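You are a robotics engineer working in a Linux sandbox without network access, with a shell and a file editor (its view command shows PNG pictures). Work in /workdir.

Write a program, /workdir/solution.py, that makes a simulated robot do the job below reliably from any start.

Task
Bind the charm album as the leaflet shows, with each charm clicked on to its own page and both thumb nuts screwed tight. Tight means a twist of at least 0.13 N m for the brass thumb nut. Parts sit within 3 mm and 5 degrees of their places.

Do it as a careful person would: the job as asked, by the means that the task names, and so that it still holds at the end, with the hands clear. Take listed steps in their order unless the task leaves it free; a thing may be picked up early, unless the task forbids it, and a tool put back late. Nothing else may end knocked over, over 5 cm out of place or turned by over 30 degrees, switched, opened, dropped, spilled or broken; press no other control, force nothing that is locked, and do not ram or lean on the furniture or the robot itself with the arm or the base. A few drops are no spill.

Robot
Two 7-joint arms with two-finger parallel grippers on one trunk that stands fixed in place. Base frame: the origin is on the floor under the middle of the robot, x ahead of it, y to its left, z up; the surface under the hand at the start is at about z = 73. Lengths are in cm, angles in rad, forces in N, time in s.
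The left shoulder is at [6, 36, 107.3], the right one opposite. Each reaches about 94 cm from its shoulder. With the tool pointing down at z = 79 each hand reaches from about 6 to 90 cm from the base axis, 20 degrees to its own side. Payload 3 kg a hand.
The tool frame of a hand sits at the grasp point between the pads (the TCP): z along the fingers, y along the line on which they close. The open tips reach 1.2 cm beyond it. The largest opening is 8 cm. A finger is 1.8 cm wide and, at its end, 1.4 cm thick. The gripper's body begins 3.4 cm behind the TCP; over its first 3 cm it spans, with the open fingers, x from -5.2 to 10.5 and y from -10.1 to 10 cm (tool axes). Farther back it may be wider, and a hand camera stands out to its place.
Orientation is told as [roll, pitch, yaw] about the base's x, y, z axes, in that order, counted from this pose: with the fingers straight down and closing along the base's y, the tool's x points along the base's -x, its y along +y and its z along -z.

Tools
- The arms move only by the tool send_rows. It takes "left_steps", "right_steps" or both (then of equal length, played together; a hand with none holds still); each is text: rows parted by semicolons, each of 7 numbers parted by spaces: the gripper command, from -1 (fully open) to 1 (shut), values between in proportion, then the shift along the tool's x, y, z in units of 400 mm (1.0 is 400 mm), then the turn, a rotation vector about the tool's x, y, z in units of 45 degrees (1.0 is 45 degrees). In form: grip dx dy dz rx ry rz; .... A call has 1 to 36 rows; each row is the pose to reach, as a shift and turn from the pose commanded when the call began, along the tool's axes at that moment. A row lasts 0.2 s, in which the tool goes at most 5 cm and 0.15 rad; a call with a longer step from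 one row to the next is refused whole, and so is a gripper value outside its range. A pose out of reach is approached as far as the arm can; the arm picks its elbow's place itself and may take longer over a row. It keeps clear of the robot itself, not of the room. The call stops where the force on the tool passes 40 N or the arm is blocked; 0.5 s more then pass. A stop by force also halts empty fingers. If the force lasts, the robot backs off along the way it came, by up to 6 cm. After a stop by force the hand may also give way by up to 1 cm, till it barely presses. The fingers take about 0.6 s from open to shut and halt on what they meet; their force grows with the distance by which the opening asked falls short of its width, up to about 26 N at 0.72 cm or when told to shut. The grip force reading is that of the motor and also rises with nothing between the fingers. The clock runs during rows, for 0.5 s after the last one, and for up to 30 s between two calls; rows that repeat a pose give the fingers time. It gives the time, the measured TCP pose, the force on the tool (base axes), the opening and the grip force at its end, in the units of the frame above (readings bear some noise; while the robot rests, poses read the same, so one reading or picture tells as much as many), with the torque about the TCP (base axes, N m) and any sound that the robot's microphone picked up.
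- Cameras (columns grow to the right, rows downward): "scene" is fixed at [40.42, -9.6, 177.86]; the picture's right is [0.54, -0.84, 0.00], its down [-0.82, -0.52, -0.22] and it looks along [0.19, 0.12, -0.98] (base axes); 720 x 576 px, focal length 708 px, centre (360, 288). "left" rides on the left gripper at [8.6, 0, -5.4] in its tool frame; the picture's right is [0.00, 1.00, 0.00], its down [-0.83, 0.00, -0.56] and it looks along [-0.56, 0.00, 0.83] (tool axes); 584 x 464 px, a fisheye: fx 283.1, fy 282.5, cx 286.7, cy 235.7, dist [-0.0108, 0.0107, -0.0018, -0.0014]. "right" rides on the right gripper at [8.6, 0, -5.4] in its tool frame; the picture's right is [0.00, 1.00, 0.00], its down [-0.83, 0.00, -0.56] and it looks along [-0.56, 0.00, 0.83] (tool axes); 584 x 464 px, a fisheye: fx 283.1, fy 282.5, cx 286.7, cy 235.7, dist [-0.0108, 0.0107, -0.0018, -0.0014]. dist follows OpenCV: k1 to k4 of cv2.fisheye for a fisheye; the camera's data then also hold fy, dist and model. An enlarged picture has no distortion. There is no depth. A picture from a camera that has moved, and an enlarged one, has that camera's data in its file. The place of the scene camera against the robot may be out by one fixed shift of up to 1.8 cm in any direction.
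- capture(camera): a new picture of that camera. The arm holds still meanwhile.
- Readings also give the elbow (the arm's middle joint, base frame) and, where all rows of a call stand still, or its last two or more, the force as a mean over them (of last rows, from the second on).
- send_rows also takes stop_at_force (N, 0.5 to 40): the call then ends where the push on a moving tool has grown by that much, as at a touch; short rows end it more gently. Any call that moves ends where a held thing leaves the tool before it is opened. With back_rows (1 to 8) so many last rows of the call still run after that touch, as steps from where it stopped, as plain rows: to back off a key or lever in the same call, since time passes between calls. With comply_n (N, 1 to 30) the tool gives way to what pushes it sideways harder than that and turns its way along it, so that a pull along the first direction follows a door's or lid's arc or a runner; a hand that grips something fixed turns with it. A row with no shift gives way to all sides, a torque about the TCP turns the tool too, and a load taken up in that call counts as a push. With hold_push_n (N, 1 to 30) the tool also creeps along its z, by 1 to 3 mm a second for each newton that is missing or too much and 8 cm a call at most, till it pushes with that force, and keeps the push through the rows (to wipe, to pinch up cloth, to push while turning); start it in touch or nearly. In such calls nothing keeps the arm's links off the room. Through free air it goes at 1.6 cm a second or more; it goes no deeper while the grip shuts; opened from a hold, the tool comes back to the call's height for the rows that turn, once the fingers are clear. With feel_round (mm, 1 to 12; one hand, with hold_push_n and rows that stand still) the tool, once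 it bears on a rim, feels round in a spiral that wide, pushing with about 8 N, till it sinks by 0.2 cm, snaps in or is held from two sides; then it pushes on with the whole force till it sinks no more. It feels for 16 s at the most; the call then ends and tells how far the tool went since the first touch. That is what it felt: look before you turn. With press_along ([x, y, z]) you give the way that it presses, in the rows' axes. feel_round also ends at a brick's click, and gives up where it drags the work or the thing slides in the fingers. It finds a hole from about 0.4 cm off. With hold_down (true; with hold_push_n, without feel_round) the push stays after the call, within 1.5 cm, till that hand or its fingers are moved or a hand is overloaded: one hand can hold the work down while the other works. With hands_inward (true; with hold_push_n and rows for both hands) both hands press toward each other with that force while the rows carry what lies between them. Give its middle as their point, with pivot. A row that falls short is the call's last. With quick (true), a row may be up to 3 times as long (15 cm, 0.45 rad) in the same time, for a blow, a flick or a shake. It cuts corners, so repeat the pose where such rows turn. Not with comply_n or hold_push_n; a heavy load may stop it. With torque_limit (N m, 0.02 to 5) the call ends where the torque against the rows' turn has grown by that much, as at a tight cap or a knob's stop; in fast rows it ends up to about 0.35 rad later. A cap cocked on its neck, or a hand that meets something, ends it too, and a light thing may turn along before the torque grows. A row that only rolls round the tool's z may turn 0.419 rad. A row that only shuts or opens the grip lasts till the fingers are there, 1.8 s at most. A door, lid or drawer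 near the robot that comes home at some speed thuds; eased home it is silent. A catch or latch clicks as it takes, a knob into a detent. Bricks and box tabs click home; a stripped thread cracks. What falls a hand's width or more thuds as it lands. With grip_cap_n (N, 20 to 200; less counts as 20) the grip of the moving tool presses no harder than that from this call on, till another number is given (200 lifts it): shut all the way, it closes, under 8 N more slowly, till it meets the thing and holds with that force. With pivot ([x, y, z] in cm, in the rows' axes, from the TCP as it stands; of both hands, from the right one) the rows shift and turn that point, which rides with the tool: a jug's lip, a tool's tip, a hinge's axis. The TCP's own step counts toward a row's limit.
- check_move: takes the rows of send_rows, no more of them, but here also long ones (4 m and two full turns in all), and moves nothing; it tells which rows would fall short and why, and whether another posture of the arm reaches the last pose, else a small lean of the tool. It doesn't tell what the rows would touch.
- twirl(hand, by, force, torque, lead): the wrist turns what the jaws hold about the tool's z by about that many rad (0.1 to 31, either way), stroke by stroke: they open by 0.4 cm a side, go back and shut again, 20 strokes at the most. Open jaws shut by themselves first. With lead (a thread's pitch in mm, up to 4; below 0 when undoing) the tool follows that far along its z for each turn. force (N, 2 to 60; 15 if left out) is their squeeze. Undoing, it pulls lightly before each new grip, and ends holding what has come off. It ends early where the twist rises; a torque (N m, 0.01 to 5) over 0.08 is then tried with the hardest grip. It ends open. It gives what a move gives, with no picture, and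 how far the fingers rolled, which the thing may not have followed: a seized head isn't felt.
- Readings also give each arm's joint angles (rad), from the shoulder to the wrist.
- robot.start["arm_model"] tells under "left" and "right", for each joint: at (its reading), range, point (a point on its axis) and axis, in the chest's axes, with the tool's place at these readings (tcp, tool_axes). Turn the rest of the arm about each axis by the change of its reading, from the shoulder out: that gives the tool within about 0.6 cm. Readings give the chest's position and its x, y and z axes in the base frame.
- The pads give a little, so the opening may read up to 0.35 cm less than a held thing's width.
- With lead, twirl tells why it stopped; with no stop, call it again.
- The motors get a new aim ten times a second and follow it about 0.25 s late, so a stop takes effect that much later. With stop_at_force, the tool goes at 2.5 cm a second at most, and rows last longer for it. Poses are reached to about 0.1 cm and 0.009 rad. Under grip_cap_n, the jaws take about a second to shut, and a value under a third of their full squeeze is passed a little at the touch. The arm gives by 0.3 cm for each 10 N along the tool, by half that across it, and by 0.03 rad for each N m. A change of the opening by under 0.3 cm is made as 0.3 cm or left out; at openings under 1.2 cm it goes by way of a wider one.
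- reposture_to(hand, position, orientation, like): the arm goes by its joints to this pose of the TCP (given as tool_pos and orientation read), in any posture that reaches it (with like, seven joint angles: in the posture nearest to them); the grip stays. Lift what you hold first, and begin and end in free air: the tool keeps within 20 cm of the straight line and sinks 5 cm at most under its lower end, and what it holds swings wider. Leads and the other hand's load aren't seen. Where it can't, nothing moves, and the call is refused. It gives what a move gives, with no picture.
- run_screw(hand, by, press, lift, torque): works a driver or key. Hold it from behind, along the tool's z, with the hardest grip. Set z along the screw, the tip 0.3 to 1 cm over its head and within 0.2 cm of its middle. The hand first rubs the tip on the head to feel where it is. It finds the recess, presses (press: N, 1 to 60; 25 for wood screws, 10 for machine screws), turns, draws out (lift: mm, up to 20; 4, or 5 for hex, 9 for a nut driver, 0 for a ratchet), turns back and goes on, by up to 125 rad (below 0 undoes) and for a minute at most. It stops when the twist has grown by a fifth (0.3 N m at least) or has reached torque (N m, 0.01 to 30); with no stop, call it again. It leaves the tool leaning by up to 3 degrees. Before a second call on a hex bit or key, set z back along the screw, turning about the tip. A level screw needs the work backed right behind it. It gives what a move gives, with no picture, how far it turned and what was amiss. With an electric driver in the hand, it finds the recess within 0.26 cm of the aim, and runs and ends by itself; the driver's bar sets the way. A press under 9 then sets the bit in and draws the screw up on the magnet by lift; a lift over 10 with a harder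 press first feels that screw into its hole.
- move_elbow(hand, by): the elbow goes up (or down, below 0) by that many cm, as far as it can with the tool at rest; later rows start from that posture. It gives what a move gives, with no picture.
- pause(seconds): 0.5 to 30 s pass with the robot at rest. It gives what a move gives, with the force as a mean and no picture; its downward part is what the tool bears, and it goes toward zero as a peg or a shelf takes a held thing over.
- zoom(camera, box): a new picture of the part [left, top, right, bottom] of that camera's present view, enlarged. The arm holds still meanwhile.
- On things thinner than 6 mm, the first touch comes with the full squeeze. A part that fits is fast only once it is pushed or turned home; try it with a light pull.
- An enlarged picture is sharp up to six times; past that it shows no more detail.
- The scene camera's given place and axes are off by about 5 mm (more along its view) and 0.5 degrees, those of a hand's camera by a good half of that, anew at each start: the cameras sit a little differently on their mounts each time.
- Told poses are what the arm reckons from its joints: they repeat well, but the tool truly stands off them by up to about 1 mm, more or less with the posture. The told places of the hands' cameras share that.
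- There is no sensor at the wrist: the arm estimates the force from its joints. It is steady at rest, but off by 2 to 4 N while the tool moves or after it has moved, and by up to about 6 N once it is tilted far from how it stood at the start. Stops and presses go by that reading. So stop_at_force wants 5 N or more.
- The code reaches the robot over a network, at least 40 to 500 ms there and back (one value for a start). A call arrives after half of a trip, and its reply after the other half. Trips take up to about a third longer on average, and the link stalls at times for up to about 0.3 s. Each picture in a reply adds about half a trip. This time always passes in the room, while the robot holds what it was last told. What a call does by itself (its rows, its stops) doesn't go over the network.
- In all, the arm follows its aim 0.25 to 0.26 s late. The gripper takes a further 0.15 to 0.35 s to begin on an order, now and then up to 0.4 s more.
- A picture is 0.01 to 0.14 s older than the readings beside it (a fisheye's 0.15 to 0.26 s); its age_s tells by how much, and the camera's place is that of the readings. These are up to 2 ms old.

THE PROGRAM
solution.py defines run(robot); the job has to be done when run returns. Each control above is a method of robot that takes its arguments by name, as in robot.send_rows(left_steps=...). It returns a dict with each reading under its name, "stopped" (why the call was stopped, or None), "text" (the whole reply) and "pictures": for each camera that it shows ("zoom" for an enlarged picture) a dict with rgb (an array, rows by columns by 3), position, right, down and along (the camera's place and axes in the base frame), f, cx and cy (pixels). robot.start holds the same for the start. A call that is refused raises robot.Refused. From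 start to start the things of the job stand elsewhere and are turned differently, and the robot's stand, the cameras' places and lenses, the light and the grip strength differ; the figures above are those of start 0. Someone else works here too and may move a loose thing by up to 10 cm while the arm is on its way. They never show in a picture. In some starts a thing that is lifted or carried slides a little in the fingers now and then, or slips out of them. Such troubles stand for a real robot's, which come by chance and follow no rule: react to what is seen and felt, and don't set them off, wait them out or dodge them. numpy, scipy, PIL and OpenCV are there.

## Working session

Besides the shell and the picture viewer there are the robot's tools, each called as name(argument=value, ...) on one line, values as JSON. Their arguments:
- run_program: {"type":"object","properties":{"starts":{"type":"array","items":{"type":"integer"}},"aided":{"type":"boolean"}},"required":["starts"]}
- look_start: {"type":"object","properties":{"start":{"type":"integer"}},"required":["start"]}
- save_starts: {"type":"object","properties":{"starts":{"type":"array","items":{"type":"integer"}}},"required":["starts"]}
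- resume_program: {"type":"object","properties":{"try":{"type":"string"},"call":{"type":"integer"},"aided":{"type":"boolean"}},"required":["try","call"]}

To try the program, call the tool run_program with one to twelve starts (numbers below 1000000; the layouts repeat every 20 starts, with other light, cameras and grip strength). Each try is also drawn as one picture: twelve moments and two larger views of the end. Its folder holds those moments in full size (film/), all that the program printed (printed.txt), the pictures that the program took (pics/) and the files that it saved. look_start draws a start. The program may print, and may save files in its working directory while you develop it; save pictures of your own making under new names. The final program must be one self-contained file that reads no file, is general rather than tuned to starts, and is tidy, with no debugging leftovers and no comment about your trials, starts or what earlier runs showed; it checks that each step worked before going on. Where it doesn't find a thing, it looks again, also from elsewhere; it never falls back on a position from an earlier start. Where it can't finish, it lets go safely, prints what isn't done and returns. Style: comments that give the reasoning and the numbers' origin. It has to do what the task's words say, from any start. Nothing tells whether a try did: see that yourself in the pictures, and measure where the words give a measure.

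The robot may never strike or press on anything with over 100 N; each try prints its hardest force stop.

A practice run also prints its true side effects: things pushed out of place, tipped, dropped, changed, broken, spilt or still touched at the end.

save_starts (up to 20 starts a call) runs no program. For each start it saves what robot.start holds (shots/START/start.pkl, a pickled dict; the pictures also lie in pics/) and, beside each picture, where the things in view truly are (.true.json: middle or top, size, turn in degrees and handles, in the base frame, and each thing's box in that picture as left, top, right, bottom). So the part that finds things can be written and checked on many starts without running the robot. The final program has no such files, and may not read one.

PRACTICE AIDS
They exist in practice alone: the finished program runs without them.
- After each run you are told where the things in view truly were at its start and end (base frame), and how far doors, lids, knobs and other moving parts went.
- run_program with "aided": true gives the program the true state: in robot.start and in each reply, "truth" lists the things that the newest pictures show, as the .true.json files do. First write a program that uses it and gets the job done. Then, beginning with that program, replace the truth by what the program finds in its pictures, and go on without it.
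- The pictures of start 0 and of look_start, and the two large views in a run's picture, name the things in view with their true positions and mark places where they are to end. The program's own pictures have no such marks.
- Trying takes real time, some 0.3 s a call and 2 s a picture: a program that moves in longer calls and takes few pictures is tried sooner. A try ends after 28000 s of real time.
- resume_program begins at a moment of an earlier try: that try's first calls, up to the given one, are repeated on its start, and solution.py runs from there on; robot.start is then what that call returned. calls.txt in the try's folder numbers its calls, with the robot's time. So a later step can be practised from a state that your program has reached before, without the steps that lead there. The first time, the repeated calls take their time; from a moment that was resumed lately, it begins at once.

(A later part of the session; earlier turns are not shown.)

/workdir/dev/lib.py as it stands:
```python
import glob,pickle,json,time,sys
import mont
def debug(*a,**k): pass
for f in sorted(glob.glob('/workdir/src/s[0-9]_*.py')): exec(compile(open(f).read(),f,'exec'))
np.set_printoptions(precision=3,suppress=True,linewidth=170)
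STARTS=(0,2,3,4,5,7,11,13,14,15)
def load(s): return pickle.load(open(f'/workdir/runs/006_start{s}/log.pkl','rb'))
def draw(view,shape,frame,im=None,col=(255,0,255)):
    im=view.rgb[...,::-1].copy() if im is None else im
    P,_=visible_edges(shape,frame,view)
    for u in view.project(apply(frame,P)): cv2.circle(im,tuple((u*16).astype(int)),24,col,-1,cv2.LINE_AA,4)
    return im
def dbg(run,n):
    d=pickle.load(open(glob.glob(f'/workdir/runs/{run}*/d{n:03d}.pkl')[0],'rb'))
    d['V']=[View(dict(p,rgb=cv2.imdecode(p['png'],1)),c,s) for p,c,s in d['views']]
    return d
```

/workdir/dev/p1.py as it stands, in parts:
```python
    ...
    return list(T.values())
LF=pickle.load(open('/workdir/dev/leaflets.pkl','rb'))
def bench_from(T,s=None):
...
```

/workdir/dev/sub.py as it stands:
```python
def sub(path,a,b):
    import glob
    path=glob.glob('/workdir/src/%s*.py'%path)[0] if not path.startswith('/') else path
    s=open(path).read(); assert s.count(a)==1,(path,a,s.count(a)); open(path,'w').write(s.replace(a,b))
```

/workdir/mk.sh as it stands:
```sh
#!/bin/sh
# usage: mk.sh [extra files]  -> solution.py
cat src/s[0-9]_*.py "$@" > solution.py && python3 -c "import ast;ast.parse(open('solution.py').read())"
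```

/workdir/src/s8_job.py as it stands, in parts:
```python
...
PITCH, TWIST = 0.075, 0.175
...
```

```bash
cd /workdir && cat src/s8*.py exp/dbg.py
```

```text
# --------------------------------------------------------------------------- the job

# Six ways round, each followed by its opposite, so that the loose back cover is not walked to one side.
AROUND = at_height(polar(1, (0, 180, 60, 240, 120, 300)))
# The posts' pitch as measured, in cm, and the twist for the nuts: a third over the 0.13 N m asked.
PITCH, TWIST = 0.075, 0.175


class Job(Arms):
    """Takes the parts one by one and binds them."""

    # ----- taking and laying down

    def plan(self, part):
        return plans(part, self.hands, self.bench.seat(part), self.bench.terrain(without=[part]))

    def choose(self, parts):
        """Of parts that are alike: the one in hand or mislaid, else an easy one, and near the album first."""
        def cost(part):
            if part.held or part.last is not None and part.frame is None:
                return -100.0
            if part.frame is None:
                return 200.0
            ease = next((grasp.cost for grasp in self.plan(part)), 100.0)
            return ease + min(12.0, apart(part.frame, self.bench.album)[0]) - 30 * (part.last is not None)

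        loose = [part for part in parts if not part.bound]
        return loose[0] if len(loose) == 1 else min(loose, key=cost)

    def approach(self, part):
        """Brings a hand over a part, checks that it lies as thought, and gives the grasp for it."""
        for _ in range(4):
            options = self.plan(part) or self.make_room(part)
            grasp, planned = options[0], part.frame
            grasp.hand.opening = min(OPEN, grasp.width + 2 * grasp.spare)
            self.travel(grasp.hand, raised(grasp.tool, 3.5))
            self.sight(grasp.hand, part)
            if np.less(apart(planned, part.frame), (0.4, 6)).all():
                return grasp._replace(tool=part.frame @ inv(planned) @ grasp.tool)
        raise Trouble(f"the {part.name} can't be measured well enough")

    def take(self, part):
        """Picks a part up, and gives the hand that holds it."""
        if part.frame is None or part.rough and not self.inspect(part):
            self.seek(part)
        grasp = self.approach(part)
        hand, aside = grasp.hand, pose(way_out(part, grasp, self.bench))
        debug("grasp", part.name, hand.side, grasp.cost, grasp.width, grasp.spare, hand.wrist(grasp.tool), tilt(grasp.tool), grasp.load[:3, 3], aside[:3, 3])
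        hand.move(raised(grasp.tool, 1.3), step=1.2)
        hand.touch(grasp.tool, step=0.45)
        if hand.tool[2, 3] > grasp.tool[2, 3] + 0.25:
            part.failed.append(grasp.tool)
            for other in self.bench.loose():
                other.rough |= norm((other.frame - part.frame)[:2, 3]) < other.shape.radius + part.shape.radius + 2
            raise Trouble(f"the fingers met something beside the {part.name}")
        hand.part, hand.load, hand.width = part, grasp.load, grasp.width
        part.frame, part.held = None, True
        hand.move(aside @ hand.tool, aside @ raised(hand.tool, 2.5), step=1.0, grip=SHUT)
        if not hand.holds():
            part.failed.append(grasp.tool)
        hand.check_grip()
        self.weigh_up(hand)
        return hand

    def let_go(self, hand, frame):
        part, hand.part = hand.part, None
        part.frame, part.held = frame, False
        self.rise(hand, grip=min(OPEN, max(hand.width, hand.gap) + 2 * RELEASE))

    def lay_down(self, hand):
        """Lays the held part on a free spot of the board, if it can on one from which it goes straight on."""
        part, bench = hand.part, self.bench
        options = list(islice(resting_places(part, hand, bench), 0, 60, 5))
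        if not options:
            raise Trouble(f"there is no room to lay the {part.name} down")
        terrain = bench.terrain()

        def serves(option):
            lying = copy(part)
            lying.frame = option[1]
            return any(direct_plans(lying, bench.seat(part), terrain, grasps(lying, self.hands, terrain)[:30]))

        tool, frame = next(filter(serves, options), options[0])
        debug("lay down", part.name, apply(inv(bench.board), frame[:3, 3]), tilt(tool @ hand.load))
        self.travel(hand, raised(tool, 1.5))
        hand.touch(tool, step=0.45)
        part.rough, part.last = not (is_flat(hand.tool @ hand.load) and hand.holds()), frame[:3, 3]
        self.let_go(hand, frame)

    def make_room(self, part):
        """Moves away a neighbour that bars the way to a part, and gives the plans for the part then."""
        bench = self.bench
        others = sorted((other for other in bench.loose() if other is not part),
                        key=lambda other: (other.shape is PAGE, apart(other.frame, part.frame)[0]))
        for other in others:
            if (apart(other.frame, part.frame)[0] < 12 and self.plan(other)
                    and grasps(part, self.hands, bench.terrain(without=[part, other]))):
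                self.lay_down(self.take(other))
                break
        options = self.plan(part)
        if not options:
            part.rough = True
            raise Trouble(f"no hand can get at the {part.name}")
        return options

    def is_walled_in(self, part, level):
        """Whether no hand could get at a part once the album has grown by that many leaves."""
        stack = apply(self.bench.album, block((*PAGE.corners.min(0), 0), (*PAGE.corners.max(0), level * LEAF + 0.1)))
        return (part.frame is not None and apart(part.frame, self.bench.album)[0] < 16 and not part.rough
                and not grasps(part, self.hands, self.bench.terrain([part], [stack])))

    def regain(self):
        """After a mishap: lifts the hands clear, and notes what has left the jaws or sits wrongly in them."""
        for hand in self.hands:
            place = hand.part and (hand.tool @ hand.load)[:3, 3]
            self.rise(hand)
            if hand.part and not hand.holds():
                hand.move(raised(hand.tool, 1.0))
                if hand.gap < 0.2:
                    hand.part.lose(place)
                    hand.part = None
                elif not hand.holds():
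                    hand.width = hand.gap
                    self.lay_down(hand)

    def persist(self, step, *arguments):
        """Tries a step till it has worked, and gathers up after each mishap."""
        for attempt in range(12):
            try:
                if attempt:
                    self.regain()
                return step(*arguments)
            except Trouble as trouble:
                print(f"Trying again: {trouble}.")
                last = trouble
        raise last

    # ----- putting parts on the album

    def way_in(self, hand):
        """The tool's pose with the held part on its seat, and how far over that it has to stop."""
        bench, part = self.bench, hand.part
        way = placing(part, hand, hand.load, hand.width, bench.seat(part), bench.terrain())
        if way is None:
            self.lay_down(hand)
            raise Trouble(f"the {part.name} has to be taken anew to go on the album")
        return way[1:]

    def peck(self, hand, tool, end, enough):
        """Lowers the held part to end cm over its seat; it counts as on once it is under enough.

        Where the holes catch, it lifts and tries round about: 0.13 cm aside, which the pointed tips
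        forgive, and 0.08 cm aside at the ledge.
        """
        level = entry(hand.part)
        aims = [tool] + [pose(0.13 * way) @ tool for way in AROUND]
        while aims:
            aim, height = aims.pop(0), hand.tool[2, 3] - tool[2, 3]
            above = raised(aim, level + 0.25)
            stopped = hand.touch(raised(hand.tool, max(0.0, level + 0.25 - height)), above, above, raised(aim, end))
            hand.check_grip()
            height = hand.tool[2, 3] - tool[2, 3]
            debug("peck", (aim - tool)[:2, 3], (hand.tool - aim)[:2, 3], height, level, end, bool(stopped), hand.reply[hand.side + "_wrist_force"])
            if height < enough:
                return
            if height < level - 0.5:
                level, aims = height, [pose(0.08 * way) @ aim for way in AROUND]
        raise Trouble(f"the {hand.part.name} doesn't go on")

    def set_on(self, hand):
        """Brings the held part down over its posts or its pin."""
        part = hand.part
        self.find_seat(hand, self.way_in(hand)[0])
        self.travel(hand, raised(self.way_in(hand)[0], entry(part) + 1.0))
        self.weigh_up(hand)
        tool, short = self.way_in(hand)
        if np.greater(apart(hand.tool, raised(tool, entry(part) + 1.0)), (0.5, 4)).any():
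            self.travel(hand, raised(tool, entry(part) + 1.0))
        if len(part.shape.holes) > 1:
            self.peck(hand, tool, short + 0.05, short + 0.3)
        else:
            self.peck(hand, tool, -0.4, entry(part) / 2)
        # The hand may also have come down because the part gave way between the pads.
        self.weigh_up(hand)
        seat, frame = raised(self.bench.seat(part), short), hand.tool @ hand.load
        if apart(seat, frame)[0] > 0.6 or tilt(frame) > 7:
            raise Trouble(f"the {part.name} has shifted in the fingers")

    def is_seated(self, hand, part):
        """Looks at a part's seat. If it isn't well on it, notes where it is instead, or that it is lost."""
        seat = self.bench.seat(part)
        hole = pose((part.shape.holes[0, 0], 0, 0))
        for count in (1, 2):
            views = self.looks(hand, apply(seat, part.shape.solid), hand.tool, count, margin=1.5)
            frame, share = fit_seated(part, seat, views)
            debug("seated", part.name, share, change(seat @ hole, frame @ hole), view=views, shape=part.shape, frame=frame)
            if share > 0.5 and apart(seat @ hole, frame @ hole)[0] < 0.45 and twisted(part.shape, seat, frame) < 4.5:
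                part.frame = frame
                return True
        if share > 0.5:
            part.frame = frame
        else:
            part.lose(seat[:3, 3])
        return False

    def tap_down(self, hand, part):
        """Presses with the shut fingertips between the posts on a strip or a page that hangs there."""
        seat, terrain = self.bench.seat(part), self.bench.terrain(without=[part])
        top = apply(seat, (part.shape.holes[0, 0], 0, part.shape.thick / 2))
        tools = [tool_pose(top + UP * TIP, heading(seat) + side) for side in (90, -90)]
        tool = min(tools, key=lambda tool: (not hand.reaches(tool), strain(hand, tool)))
        hand.opening = SHUT
        self.travel(hand, raised(tool, entry(part) + 0.5))
        hand.touch(raised(tool, max(0.0, terrain.body_lift(tool))), step=0.45)
        self.rise(hand)

    def thread(self, parts):
        """Puts a strip or a page over both posts."""
        part = self.choose(parts)
        hand = next((hand for hand in self.hands if hand.part is part), None)
        # One that slipped out over the posts may have slid down them.
        fell = part.frame is None and not hand and part.last is not None
        if fell and norm((part.last - self.bench.seat(part)[:3, 3])[:2]) < 1.5:
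            hand = self.nearest(tool_pose(part.last))
        else:
            hand = hand or self.take(part)
            self.set_on(hand)
            self.let_go(hand, self.bench.seat(part))
        for _ in range(3):
            if self.is_seated(hand, part):
                part.bound = True
                return
            if part.frame is None:
                self.seek(part)
                break
            self.tap_down(hand, part)
        raise Trouble(f"the {part.name} isn't down on the album")

    def click(self, charm):
        """Presses a charm on to its page's pin till it snaps; the charm under that page bears the push."""
        hand = next((hand for hand in self.hands if hand.part is charm), None) or self.take(charm)
        hand.sounds.clear()
        self.set_on(hand)
        # It snaps at 12 to 22 N. The arm passes a stop by some 4 N, and must stay under the 40 N at
        # which it backs off by itself and would pull the charm off again.
        for push in (19, 27):
            if "snap" not in hand.sounds:
                stopped = hand.move(raised(hand.tool, -push / 14), step=0.15, stop_at_force=push)
                debug("push", push, stopped, hand.sounds, (hand.tool @ hand.load - self.bench.seat(charm))[:3, 3], hand.reply[hand.side + "_wrist_force"])
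                if not stopped:
                    hand.move(raised(hand.tool, push / 14 - 0.25), step=0.5)
        if "snap" not in hand.sounds:
            raise Trouble(f"the {charm.name} doesn't click")
        self.let_go(hand, self.bench.seat(charm))
        charm.bound = self.is_seated(hand, charm) or charm.frame is not None
        if "pop" in hand.sounds or not charm.bound:
            charm.bound = False
            raise Trouble(f"the {charm.name} has come off again")

    def screw(self, nuts):
        """Sets a nut on its post and turns it down tight."""
        nut = self.choose(nuts)
        hand = next((hand for hand in self.hands if hand.part is nut), None) or self.take(nut)
        self.set_on(hand)
        seat, start, turned = self.bench.seat(nut), hand.tool, 0.0
        depth = seat[2, 3] - self.bench.album[2, 3] - STACK - NUT.thick / 2
        over = start[2, 3] - (start @ hand.load)[2, 3]
        hand.part, nut.held, nut.frame = None, False, seat
        for _ in range(5):
            stopped = hand.note(hand.ask("twirl", hand=hand.side, by=20, force=15, torque=TWIST, lead=10 * PITCH))
            hand.opening = hand.gap
            turned += hand.reply["fingers rolled"]
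            debug("twirl", stopped, turned, (hand.tool - seat)[:3, 3], over, hand.gap, hand.reply["text"], view=hand.look(apply(seat, (0, 0, -0.3)), 2.0), tool=hand.tool)
            if stopped:
                break
            sunk = min(depth, turned * PITCH / (2 * np.pi))
            hand.touch(pose(seat[:3, 3] + UP * (over - sunk), hand.tool[:3, :3]))
        nut.frame = raised(seat, -depth)
        self.rise(hand)
        views = self.looks(hand, nut.solid(), hand.tool, 2, margin=1.2)
        frame, share = locate(NUT, views, [raised(nut.frame, z) for z in np.arange(-0.2, 1.0, 0.1)],
                              grid(span(0.3, 0.1), span(0.3, 0.1), [0]), LEVEL * (1, 1, 3, 10, 10, 1))
        debug("nut", share, change(nut.frame, frame), view=views, shape=NUT, frame=frame)
        nut.bound = True

    # ----- the whole

    def move_aside(self, part):
        if part.held or part.frame is None or apart(part.frame, self.bench.album)[0] < 16:
            self.lay_down(next((hand for hand in self.hands if hand.part is part), None) or self.take(part))

    def bind_album(self):
        bench = self.bench
        self.survey()
        for level, part in [*enumerate(bench.charms, 1), *((len(LEAVES), nut) for nut in bench.nuts)]:
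            if self.is_walled_in(part, level) and self.plan(part):
                self.persist(self.move_aside, part)
        for level, (page, charm) in enumerate(zip(bench.pages, bench.charms)):
            debug("leaf", level, job=self)
            for strip in bench.strips:
                strip.seat = strip.seat if strip.bound else strip_seat(level)
            self.persist(self.thread, bench.strips)
            self.persist(self.thread, [page])
            self.persist(self.click, charm)
        for foot in PAGE.holes[:2]:
            debug("nut", foot, job=self)
            for nut in bench.nuts:
                nut.seat = nut.seat if nut.bound else nut_seat(foot)
            self.persist(self.screw, bench.nuts)

    def clear_hands(self):
        """Lays down what a hand still holds, and takes both hands away from the work."""
        for hand in self.hands:
            if hand.part:
                self.lay_down(hand)
            if hand.is_out():
                self.travel(hand, hand.home)


def run(robot):
    job = Job(robot)
    try:
        job.bind_album()
    except Trouble as trouble:
        print(f"Giving up: {trouble}.")
    if job.bench.board is not None:
        try:
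            job.persist(job.clear_hands)
        except Trouble as trouble:
            print(f"The hands are not clear: {trouble}.")
    left = [part.name for part in job.bench.parts if not part.bound]
    print("Not done: " + ", ".join(left) + "." if left else "The album is bound and both nuts are tight.")

import pickle
np.set_printoptions(precision=2,suppress=True,linewidth=170)
_N=[0]; _T=[0.0]; LIMIT=1500
_note=Hand.note
def _noted(self,reply):
    _T[0]=reply['time']
    if _T[0]>LIMIT: raise SystemExit('dev time limit')
    return _note(self,reply)
Hand.note=_noted
def change(a,b): return untwist(inv(a)@b)*(1,1,1,57.3,57.3,57.3)
def debug(*a,view=None,shape=None,frame=None,job=None,**extra):
    tag='    '
    if job is not None:
        b=job.bench
        pickle.dump(dict(board=b.board,album=b.album,leaflet=b.leaflet,parts=[{k:v for k,v in vars(p).items() if k not in('shape','page')} for p in b.parts],hands=[dict(mount=h.mount,opening=h.opening,beyond=h.beyond) for h in job.hands]),open('state_%04d.pkl'%_T[0],'wb'))
    if view is not None:
        ims=[]; vs=view if isinstance(view,list) else [view]
        for v in vs:
            im=v.rgb[...,::-1].copy()
            if shape is not None and frame is not None:
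                P,_=visible_edges(shape,frame,v)
                for u in v.project(apply(frame,P)): cv2.circle(im,tuple(int(x) for x in u*16),20,(255,0,255),-1,cv2.LINE_AA,4)
            ims.append(im)
        _N[0]+=1; tag='d%03d'%_N[0]
        hh=max(i.shape[0] for i in ims)
        cv2.imwrite(tag+'_'+a[0]+'.jpg',np.hstack([np.pad(i,((0,hh-i.shape[0]),(0,0),(0,0))) for i in ims]))
        pickle.dump(dict(views=[(dict(v.picture,rgb=None,png=cv2.imencode('.jpg',v.rgb,[1,97])[1]),v.camera,v.screens) for v in vs],frame=frame,args=a,**extra),open(tag+'.pkl','wb'))
    print('%4d'%_T[0],tag,*[round(float(x),2) if isinstance(x,(float,np.floating)) else np.array(x) if isinstance(x,(tuple,list)) else x for x in a])
```

```bash
cd /workdir && cat dev/mock.py dev/sub.py show.py; ls runs dev
```

```text
"""Kinematic mock with a painter's renderer, for logic tests only."""
from p1 import *
import lib,os,traceback
RGB={'wood':(196,160,112),'brass':(205,160,60),'purple':(130,95,165),'white':(235,235,232),'teal':(60,150,150),'red':(165,40,35),'blue':(75,125,185),'yellow':(225,180,50),'green':(105,145,70),'pink':(235,165,170),'black':(58,55,52)}
GREY=(120,126,132)
class Mock:
    class Refused(Exception): pass
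    def __init__(s,n,seed=0,slip=0.0,slide=0.0,tele=False,frames=None):
        s.start=pickle.load(open(f'/workdir/shots/{n}/start.pkl','rb')); s.w=bench_from(truth(n),n); s.rng=np.random.default_rng(seed)
        for p,f in zip(s.w.parts,pickle.load(open('frames.pkl','rb')).get(n,[])):
            if p.shape is not PAGE: p.frame=f if tilt(f)>5 else levelled(f,s.w.floor(f[:3,3])+p.shape.thick/2)
        for p in s.w.parts:
            if p.frame is None:
                while True:
                    f=s.w.board@pose((s.rng.uniform(-36,36),s.rng.uniform(-14,10),BOARD_Z+p.shape.thick/2)); t=s.w.terrain()
                    if t.sunk(apply(f,at_height(polar(3.5,np.arange(0,360,15)))),t.wide)<0 and t.sunk(apply(f,STILL),t.wide)<0: p.frame=f; break
        s.H={h:Hand(s,h) for h in('left','right')}; s.t=0; s.slip,s.slide,s.tele=slip,slide,tele; s.events=[]; s.calls=0; s.ter=None; s.heard=None
        for h in s.H.values(): h.gap=8.; h.turned=0
    def ev(s,*a): s.events.append(a); print('      MOCK',round(s.t),*a)
    def terrain(s):
        if s.ter is None:
            s.ter=s.w.terrain(); s.ter.thin=cv2.erode(s.ter.heights,np.ones((3,3),np.uint8))
            full=s.w.jig_solids; s.w.jig_solids=lambda:full()[:-2]; s.ter.low=cv2.erode(s.w.terrain().heights,np.ones((3,3),np.uint8)); del s.w.jig_solids
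        return s.ter
    def reply(s,stopped=None,**k):
        r=dict(time=s.t,stopped=stopped,text='',**k)
        if s.heard: r['heard']=s.heard; s.heard=None
        for n,h in s.H.items():
            r[n+'_tool_pos']=list(h.tool[:3,3]); r[n+'_orientation']=list(Rotation.from_matrix((h.tool@DOWN)[:3,:3]).as_euler('xyz')); r[n+'_finger_gap']=h.gap
            r[n+'_joint angles']=[0]*6+[np.radians(h.sign*h.wrist(h.tool.copy())[1]-45)]; r[n+'_wrist_force']=[0,0,0]
        return r
    def on_posts(s,p,f):
        q=apply(inv(s.w.album)@f,at_height(p.shape.holes[:2]))[:,:2]
        return max(norm(PAGE.holes[:2]-x,axis=1).min() for x in q)
    def drop(s,h,wild=False):
        p=h.part; f=h.tool@h.load; h.part=None; w=s.w; low=apply(f,p.shape.solid)[:,2].min()-w.album[2,3]
        if getattr(p,'snapped',False): p.frame=f; p.bound=True
        elif p.page is None and s.on_posts(p,f)<.2 and low<POST_HEIGHT+.1:
            p.frame=levelled(f,f[2,3] if p.shape is NUT else w.album[2,3]+w.stack()+p.shape.thick/2); p.bound=p.shape is not NUT
        else:
            if wild: f=pose((*s.rng.normal(0,1.2,2),0))@f@turn('z',s.rng.normal(0,25))
            f=levelled(f,0); t=s.terrain()
            for k in range(60):
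                c=t.cells(apply(f,p.shape.solid)); z=t.heights[c[:,0],c[:,1]]
                if z.max()-np.percentile(z,35)<.05: break
                f=pose((*s.rng.normal(0,.2+k/20,2),0))@f
            p.frame=raised(f,z.max()+p.shape.thick/2)
            if not wild and low+w.album[2,3]-z.max()>1: s.ev('HIGH DROP',p.name)
        s.ter=None; return p
    def jaws(s,h,gap):
        if h.part:
            if gap>h.gap+.1: s.drop(h); h.gap=gap
            return
        if gap<h.gap:
            for p in s.w.parts:
                if p.frame is None: continue
                q=apply(inv(h.tool),p.solid()); m=(abs(q[:,0])<.9)&(q[:,2]<1.2)&(q[:,2]>-.6)&(abs(q[:,1])<h.gap/2+.1)
                if m.sum()>2 and np.ptp(q[m,1])>max(gap,.5):
                    if p.bound: s.ev('TOOK BOUND',p.name); p.bound=False
                    h.part=p; h.load=pose((0,-(q[m,1].max()+q[m,1].min())/2,0))@inv(h.tool)@p.frame; h.gap=np.ptp(q[m,1])-.08; p.frame=None; s.ter=None; return
        h.gap=gap
    def blocked(s,h,tool):
        t=s.terrain()
        d=max(t.sunk(apply(tool,finger_skin(h.gap+.1)),t.thin),t.sunk(apply(tool,skin(tuple(BODY),.8)),t.thin),t.sunk(apply(tool,skin(tuple(finger_roots(round(h.gap,1))),.4)),t.thin))
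        if d>.05: return 'hand'
        if h.part:
            p=h.part; f=tool@h.load; P=apply(f,p.shape.solid); low=P[:,2].min()-s.w.album[2,3]
            if p.page and p.page.frame is not None and norm((f-p.page.frame@p.seat)[:2,3])<.13:
                return 'seat' if f[2,3]<(p.page.frame@p.seat)[2,3] else None
            e=9 if p.page else s.on_posts(p,f)
            if e<.5:
                if low<POST_HEIGHT and e>.12: return 'tips'
                if p.shape is NUT: return 'seat' if low<POST_HEIGHT-NUT_ENTRY else None
                if low<POST_HEIGHT-LEDGE and e>.07 and low>POST_HEIGHT-LEDGE-.3: return 'ledge'
                return 'seat' if low<s.w.stack() else None
            if t.sunk(P,t.thin)>.02: return 'part'
    def send_rows(s,left_steps=None,right_steps=None,stop_at_force=None):
        h=s.H['left' if left_steps else 'right']; rows=np.array([r.split() for r in (left_steps or right_steps).split(';')],float); s.calls+=1
        assert len(rows)<=36 and abs(rows[:,0]).max()<=1.0001
        T=[h.tool]+[h.tool@twist(r[1:]*np.repeat([40,np.pi/4],3)) for r in rows]; s.t+=.75
        for a,b in zip(T,T[1:]):
            d,an=apart(a,b)
            if d>5.001 or np.radians(an)>.1501: raise s.Refused(f'long row {d} {an}')
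        for r,a,b in zip(rows,T,T[1:]):
            s.t+=.2; g=(1-r[0])*4
            if abs(g-h.gap)>.05 and not(h.part and g<h.gap): s.jaws(h,g); s.t+=.6*(apart(a,b)[0]<1e-3)
            if h.stretch(b)>72.5 or abs(h.wrist(b.copy())[1])>164: s.ev('OUT OF REACH',round(h.stretch(b),1),round(h.wrist(b.copy())[1]))
            d=apart(a,b)[0]; n=int(d/(.04 if stop_at_force else .8))+1; six=untwist(inv(a)@b); was=s.blocked(h,a)
            for k in range(1,n+1):
                t=a@twist(six*k/n); why=s.blocked(h,t)
                if why and not(was and t[2,3]>=h.tool[2,3]-1e-3):
                    s.t+=.5
                    if why=='seat' and h.part.page and (stop_at_force or 0)>15: h.part.snapped=True; s.heard='snap'
                    if not stop_at_force or why=='hand': s.ev('HIT',why,h.part and h.part.name,apply(inv(s.w.board),t[:3,3]).round(1),stop_at_force)
                    return s.reply('force')
                h.tool=t
            if s.tele:
                for p in s.w.loose():
                    if norm(p.frame[:3,3]-h.tool[:3,3])<8 and s.tele:
                        f0=p.frame; p.frame=None; t=s.w.terrain()
                        for k in range(300):
                            f=levelled(pose((*polar(s.rng.uniform(5,10),[s.rng.uniform(0,360)])[0],0))@f0@turn('z',s.rng.normal(0,30)),s.w.board[2,3]+BOARD_Z+p.shape.thick/2)
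                            if t.sunk(apply(f,p.shape.solid*(1.3,1.3,1))+UP*.05,t.wide)<0 and s.w.bears(p.shape,f): f0=f; break
                        p.frame=f0; s.ter=None; s.tele=False; s.ev('teleport',p.name)
            if h.part and d>.9:
                if s.rng.random()<s.slip: p=s.drop(h,True); h.gap=0; s.ev('slip',p.name,apply(inv(s.w.board),p.frame[:3,3]).round(1)); return s.reply('left the tool')
                if s.rng.random()<s.slide: h.load=twist(np.r_[s.rng.normal(0,.2),0,.1,0,s.rng.normal(0,.06),0])@h.load; s.ev('slide',h.part.name)
        return s.reply()
    def twirl(s,hand,by,force,torque,lead):
        h=s.H[hand]; s.calls+=1
        if h.part: h.nut=s.drop(h)
        n=h.nut; left=(n.frame[2,3]-.55-s.w.album[2,3]-s.w.stack())/.075*2*np.pi; a=min(by,left); n.frame=raised(n.frame,-a*.075/2/np.pi); s.ter=None
        h.tool=raised(h.tool,-a*lead/20/np.pi); h.gap=2.8; s.t+=3.4*a; n.bound=a<by
        return s.reply('tight' if a<by else None,**{'fingers rolled':a,'strokes':4})
    def render(s,h,lens,size):
        C=h.tool@h.mount; im=np.full((size[1],size[0],3),(165,172,168),np.uint8); eye=C[:3,3]; items=[]; w=s.w
        def poly(P,col):
            if 'dist' in lens: P=np.vstack([np.linspace(a,b,8,endpoint=False) for a,b in zip(P,np.roll(P,-1,0))])
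            Q=apply(inv(C),P)
            if (Q[:,2]<.3).any():
                if (Q[:,2]<.3).all(): return
                o=[]
                for a,b in zip(Q,np.roll(Q,-1,0)):
                    if a[2]>=.3: o.append(a)
                    if (a[2]-.3)*(b[2]-.3)<0: o.append(a+(b-a)*(.3-a[2])/(b[2]-a[2]))
                Q=np.array(o)
            cv2.fillPoly(im,[np.clip(pixels(lens,Q)*16,-4e5,4e5).astype(np.int32)],tuple(int(c) for c in col),cv2.LINE_AA,4)
        def prism(f,cs,half,col,holes=(),bore=.3):
            e=apply(inv(f),eye); sg=1 if e[2]>0 else -1; col=np.array(col)
            for a,b in zip(cs,np.roll(cs,-1,0)):
                if np.cross(np.r_[b-a,0],np.r_[e[:2]-a,0])[2]<0: poly(apply(f,[(*a,-half),(*b,-half),(*b,half),(*a,half)]),col*.72)
            poly(apply(f,at_height(cs,sg*half)),col)
            for o in holes: poly(apply(f,at_height(o+polar(bore,np.arange(0,360,20)),sg*half)),col*.35)
        def box(f,lo,hi,col): lo,hi=np.array(lo,float),np.array(hi,float); prism(f@pose((0,0,(lo[2]+hi[2])/2)),block(lo[:2],hi[:2])[[0,2,3,1]],(hi[2]-lo[2])/2,col)
        box(w.board,(*BOARD_LOW,TABLE_Z),(*BOARD_HIGH,BOARD_Z),GREY)
        L=w.leaflet@turn('x',60); box(L,(-21.2,0,-.05),(21.2,30.3,0),(235,232,220))
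        for x in(-20.2,-12.1,-4,8.1,20.3): box(L,(x-.04,0,0),(x+.04,28,.001),(90,90,90))
        for y in(.7,9.4): box(L,(-20.2,y-.04,0),(20.3,y+.04,.001),(90,90,90))
        for r in RAILS.values(): items.append((w.board[2,3]+.2,lambda r=r:box(w.board@r,(-5.5,-2.5,-1),(5.5,2.5,-.15),(150,150,150))))
        items.append((w.board[2,3]-.1,lambda:prism(raised(w.album,-.15),PAGE.corners,.15,(130,75,50))))
        parts=[(p,p.frame) for p in w.parts if p.frame is not None]+[(x.part,x.tool@x.load) for x in s.H.values() if x.part]
        for p,f in parts: items.append((f[2,3]+p.shape.thick/2,lambda p=p,f=f:prism(f,p.shape.corners,p.shape.thick/2,RGB[p.colour],p.shape.holes)))
        for o in PAGE.holes[:2]:
            for z in np.arange(.1,POST_HEIGHT,.15): items.append((w.album[2,3]+z+.1,lambda o=o,z=z:prism(w.album@pose((*o,min(z+.075,POST_HEIGHT-.075))),polar(.25 if z<6.1 else .15,np.arange(0,360,20)),.075,(250,210,110))))
        for lo,hi in finger_ends(h.gap)+finger_roots(h.gap): items.append((h.tool[2,3]-lo[2]-1.1,lambda lo=lo,hi=hi:box(h.tool,lo,hi,(35,35,38))))
        for _,f in sorted(items,key=lambda i:i[0]): f()
        im=np.clip(cv2.GaussianBlur(im,(0,0),.8)+s.rng.normal(0,2,im.shape),0,255).astype(np.uint8)
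        return dict(lens,rgb=im,position=C[:3,3],right=C[:3,0],down=C[:3,1],along=C[:3,2])
    def capture(s,camera):
        h=s.H[camera]; s.t+=.3; return dict(pictures={camera:s.render(h,{k:h.lens[k] for k in('f','fy','cx','cy','dist')},(584,464))})
    def zoom(s,camera,box):
        h=s.H[camera]; s.t+=.3; L=h.lens; l,t,r,b=box; assert r>l and b>t
        e=np.array([(x,y) for x in(l,(l+r)/2,r) for y in(t,(t+b)/2,b)],float); d=(e-(L['cx'],L['cy']))/L['f']; a=norm(d,axis=1,keepdims=True)+1e-9; q=d/a*np.tan(np.minimum(a,1.25))
        m=(q.max(0)+q.min(0))/2; f=584/np.ptp(q,axis=0).max()
        return dict(pictures={'zoom':s.render(h,dict(f=f,cx=292-f*m[0],cy=292-f*m[1]),(584,584))})
def trial(n,seed=0,verbose=True,**k):
    m=Mock(n,seed,**k); lib.Arms.calibrate=lambda self,hand,page:(setattr(page,'frame',levelled(page.frame,75.15)),True)[1]
    def dbgp(*a,view=None,shape=None,frame=None,**x):
        if verbose: print('%4d'%m.t,*[round(float(x),2) if isinstance(x,(float,np.floating)) else np.round(x,2) if isinstance(x,(tuple,np.ndarray)) else x for x in a])
        if view is not None and verbose>1:
            vs=view if isinstance(view,list) else [view]; cv2.imwrite('/tmp/m_%04d_%s.jpg'%(m.t,a[0]),np.hstack([draw(v,shape,frame) if frame is not None else v.rgb[...,::-1] for v in vs]))
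    lib.debug=dbgp; lib.change=lambda a,b:untwist(inv(a)@b)*(1,1,1,57.3,57.3,57.3); t0=time.process_time()
    try: lib.run(m)
    except Exception: traceback.print_exc(file=sys.stdout)
    print('== start',n,'seed',seed,'robot time',round(m.t),'calls',m.calls,'cpu',round(time.process_time()-t0),'unbound',[p.name for p in m.w.parts if not p.bound],[e[0] for e in m.events],flush=True)
if __name__=='__main__':
    a=dict(x.split('=') for x in sys.argv[1:] if '=' in x)
    for n in [int(x) for x in sys.argv[1:] if '=' not in x]: trial(n,int(a.get('seed',0)),int(a.get('v',0)),slip=float(a.get('slip',0)),slide=float(a.get('slide',0)),tele=int(a.get('tele',0)))
def sub(path,a,b):
    import glob
    path=glob.glob('/workdir/src/%s*.py'%path)[0] if not path.startswith('/') else path
    s=open(path).read(); assert s.count(a)==1,(path,a,s.count(a)); open(path,'w').write(s.replace(a,b))
import sys,glob,cv2,numpy as np
# show.py RUN n n n ... : montage of debug pictures
d=glob.glob('/workdir/runs/'+sys.argv[1]+'*')[0]; ims=[]
for n in sys.argv[2:]:
    f=glob.glob(d+'/d%03d_*.jpg'%int(n))[0]; im=cv2.imread(f)
    for k in range(0,im.shape[1],584):
        t=im[:,k:k+584].copy(); t=cv2.copyMakeBorder(t,0,584-t.shape[0],0,584-t.shape[1],0); cv2.putText(t,f.split('/')[-1][:-4],(4,20),0,.7,(0,0,255),2); ims.append(t)
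c=4 if len(ims)>6 or len(ims)==4 else min(3,len(ims)); ims+=[ims[0]*0]*(-len(ims)%c)
M=np.vstack([np.hstack(ims[i:i+c]) for i in range(0,len(ims),c)]); s=min(1,1560/M.shape[1])
cv2.imwrite('/workdir/v/a.png',cv2.resize(M,None,fx=s,fy=s,interpolation=cv2.INTER_AREA))
dev:
c1.pkl
c1.py
c2.py
c3.py
c4.py
c5.py
c6.py
collect1.py
f1.py
f2.py
found0.pkl
found11.pkl
found13.pkl
found14.pkl
found15.pkl
found2.pkl
found3.pkl
found4.pkl
found5.pkl
found7.pkl
frames.pkl
g0.py
g1.npy
g1.py
g2.py
h1.py
i1.py
k1.py
l1.py
leaflets.pkl
lib.py
m0.py
m1.py
mock.py
mont.py
mounts.pkl
p1.py
p2.py
r1.py
r2.py
r3.py
s7_old.txt
sub.py
vis0.py

runs:
002_start10
003_start10
004_start10
005_start10
006_start0
006_start11
006_start13
006_start14
006_start15
006_start2
006_start3
006_start4
006_start5
006_start7
007_start10
008_start10
009_start10
010_start10
011_start10
012_start10
013_start10
014_start10
014_start18
014_start6
014_start8
```

```bash
cd /workdir && cat > /tmp/e.py <<'E'
import sys; sys.path.insert(0,'/workdir/dev')
from sub import sub
sub('s8',"for attempt in range(12):","for attempt in range(TRIES):")
sub('s8',"PITCH, TWIST = 0.075, 0.175\n","PITCH, TWIST = 0.075, 0.175\nTRIES = 12\n")
sub('/workdir/exp/dbg.py',"LIMIT=1500","LIMIT=300; TRIES=4")
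E
python3 /tmp/e.py && ./mk.sh exp/dbg.py && cat dev/lib.py | head -30; cd dev; cp -r /workdir/src /tmp/src_snapshot; (nohup python3 mock.py 1 6 8 9 12 16 17 18 19 v=1 > /tmp/mockA.txt 2>&1 &)
```

```text
import glob,pickle,json,time,sys
import mont
def debug(*a,**k): pass
for f in sorted(glob.glob('/workdir/src/s[0-9]_*.py')): exec(compile(open(f).read(),f,'exec'))
np.set_printoptions(precision=3,suppress=True,linewidth=170)
STARTS=(0,2,3,4,5,7,11,13,14,15)
def load(s): return pickle.load(open(f'/workdir/runs/006_start{s}/log.pkl','rb'))
def draw(view,shape,frame,im=None,col=(255,0,255)):
    im=view.rgb[...,::-1].copy() if im is None else im
    P,_=visible_edges(shape,frame,view)
    for u in view.project(apply(frame,P)): cv2.circle(im,tuple((u*16).astype(int)),24,col,-1,cv2.LINE_AA,4)
    return im
def dbg(run,n):
    d=pickle.load(open(glob.glob(f'/workdir/runs/{run}*/d{n:03d}.pkl')[0],'rb'))
    d['V']=[View(dict(p,rgb=cv2.imdecode(p['png'],1)),c,s) for p,c,s in d['views']]
    return d
```

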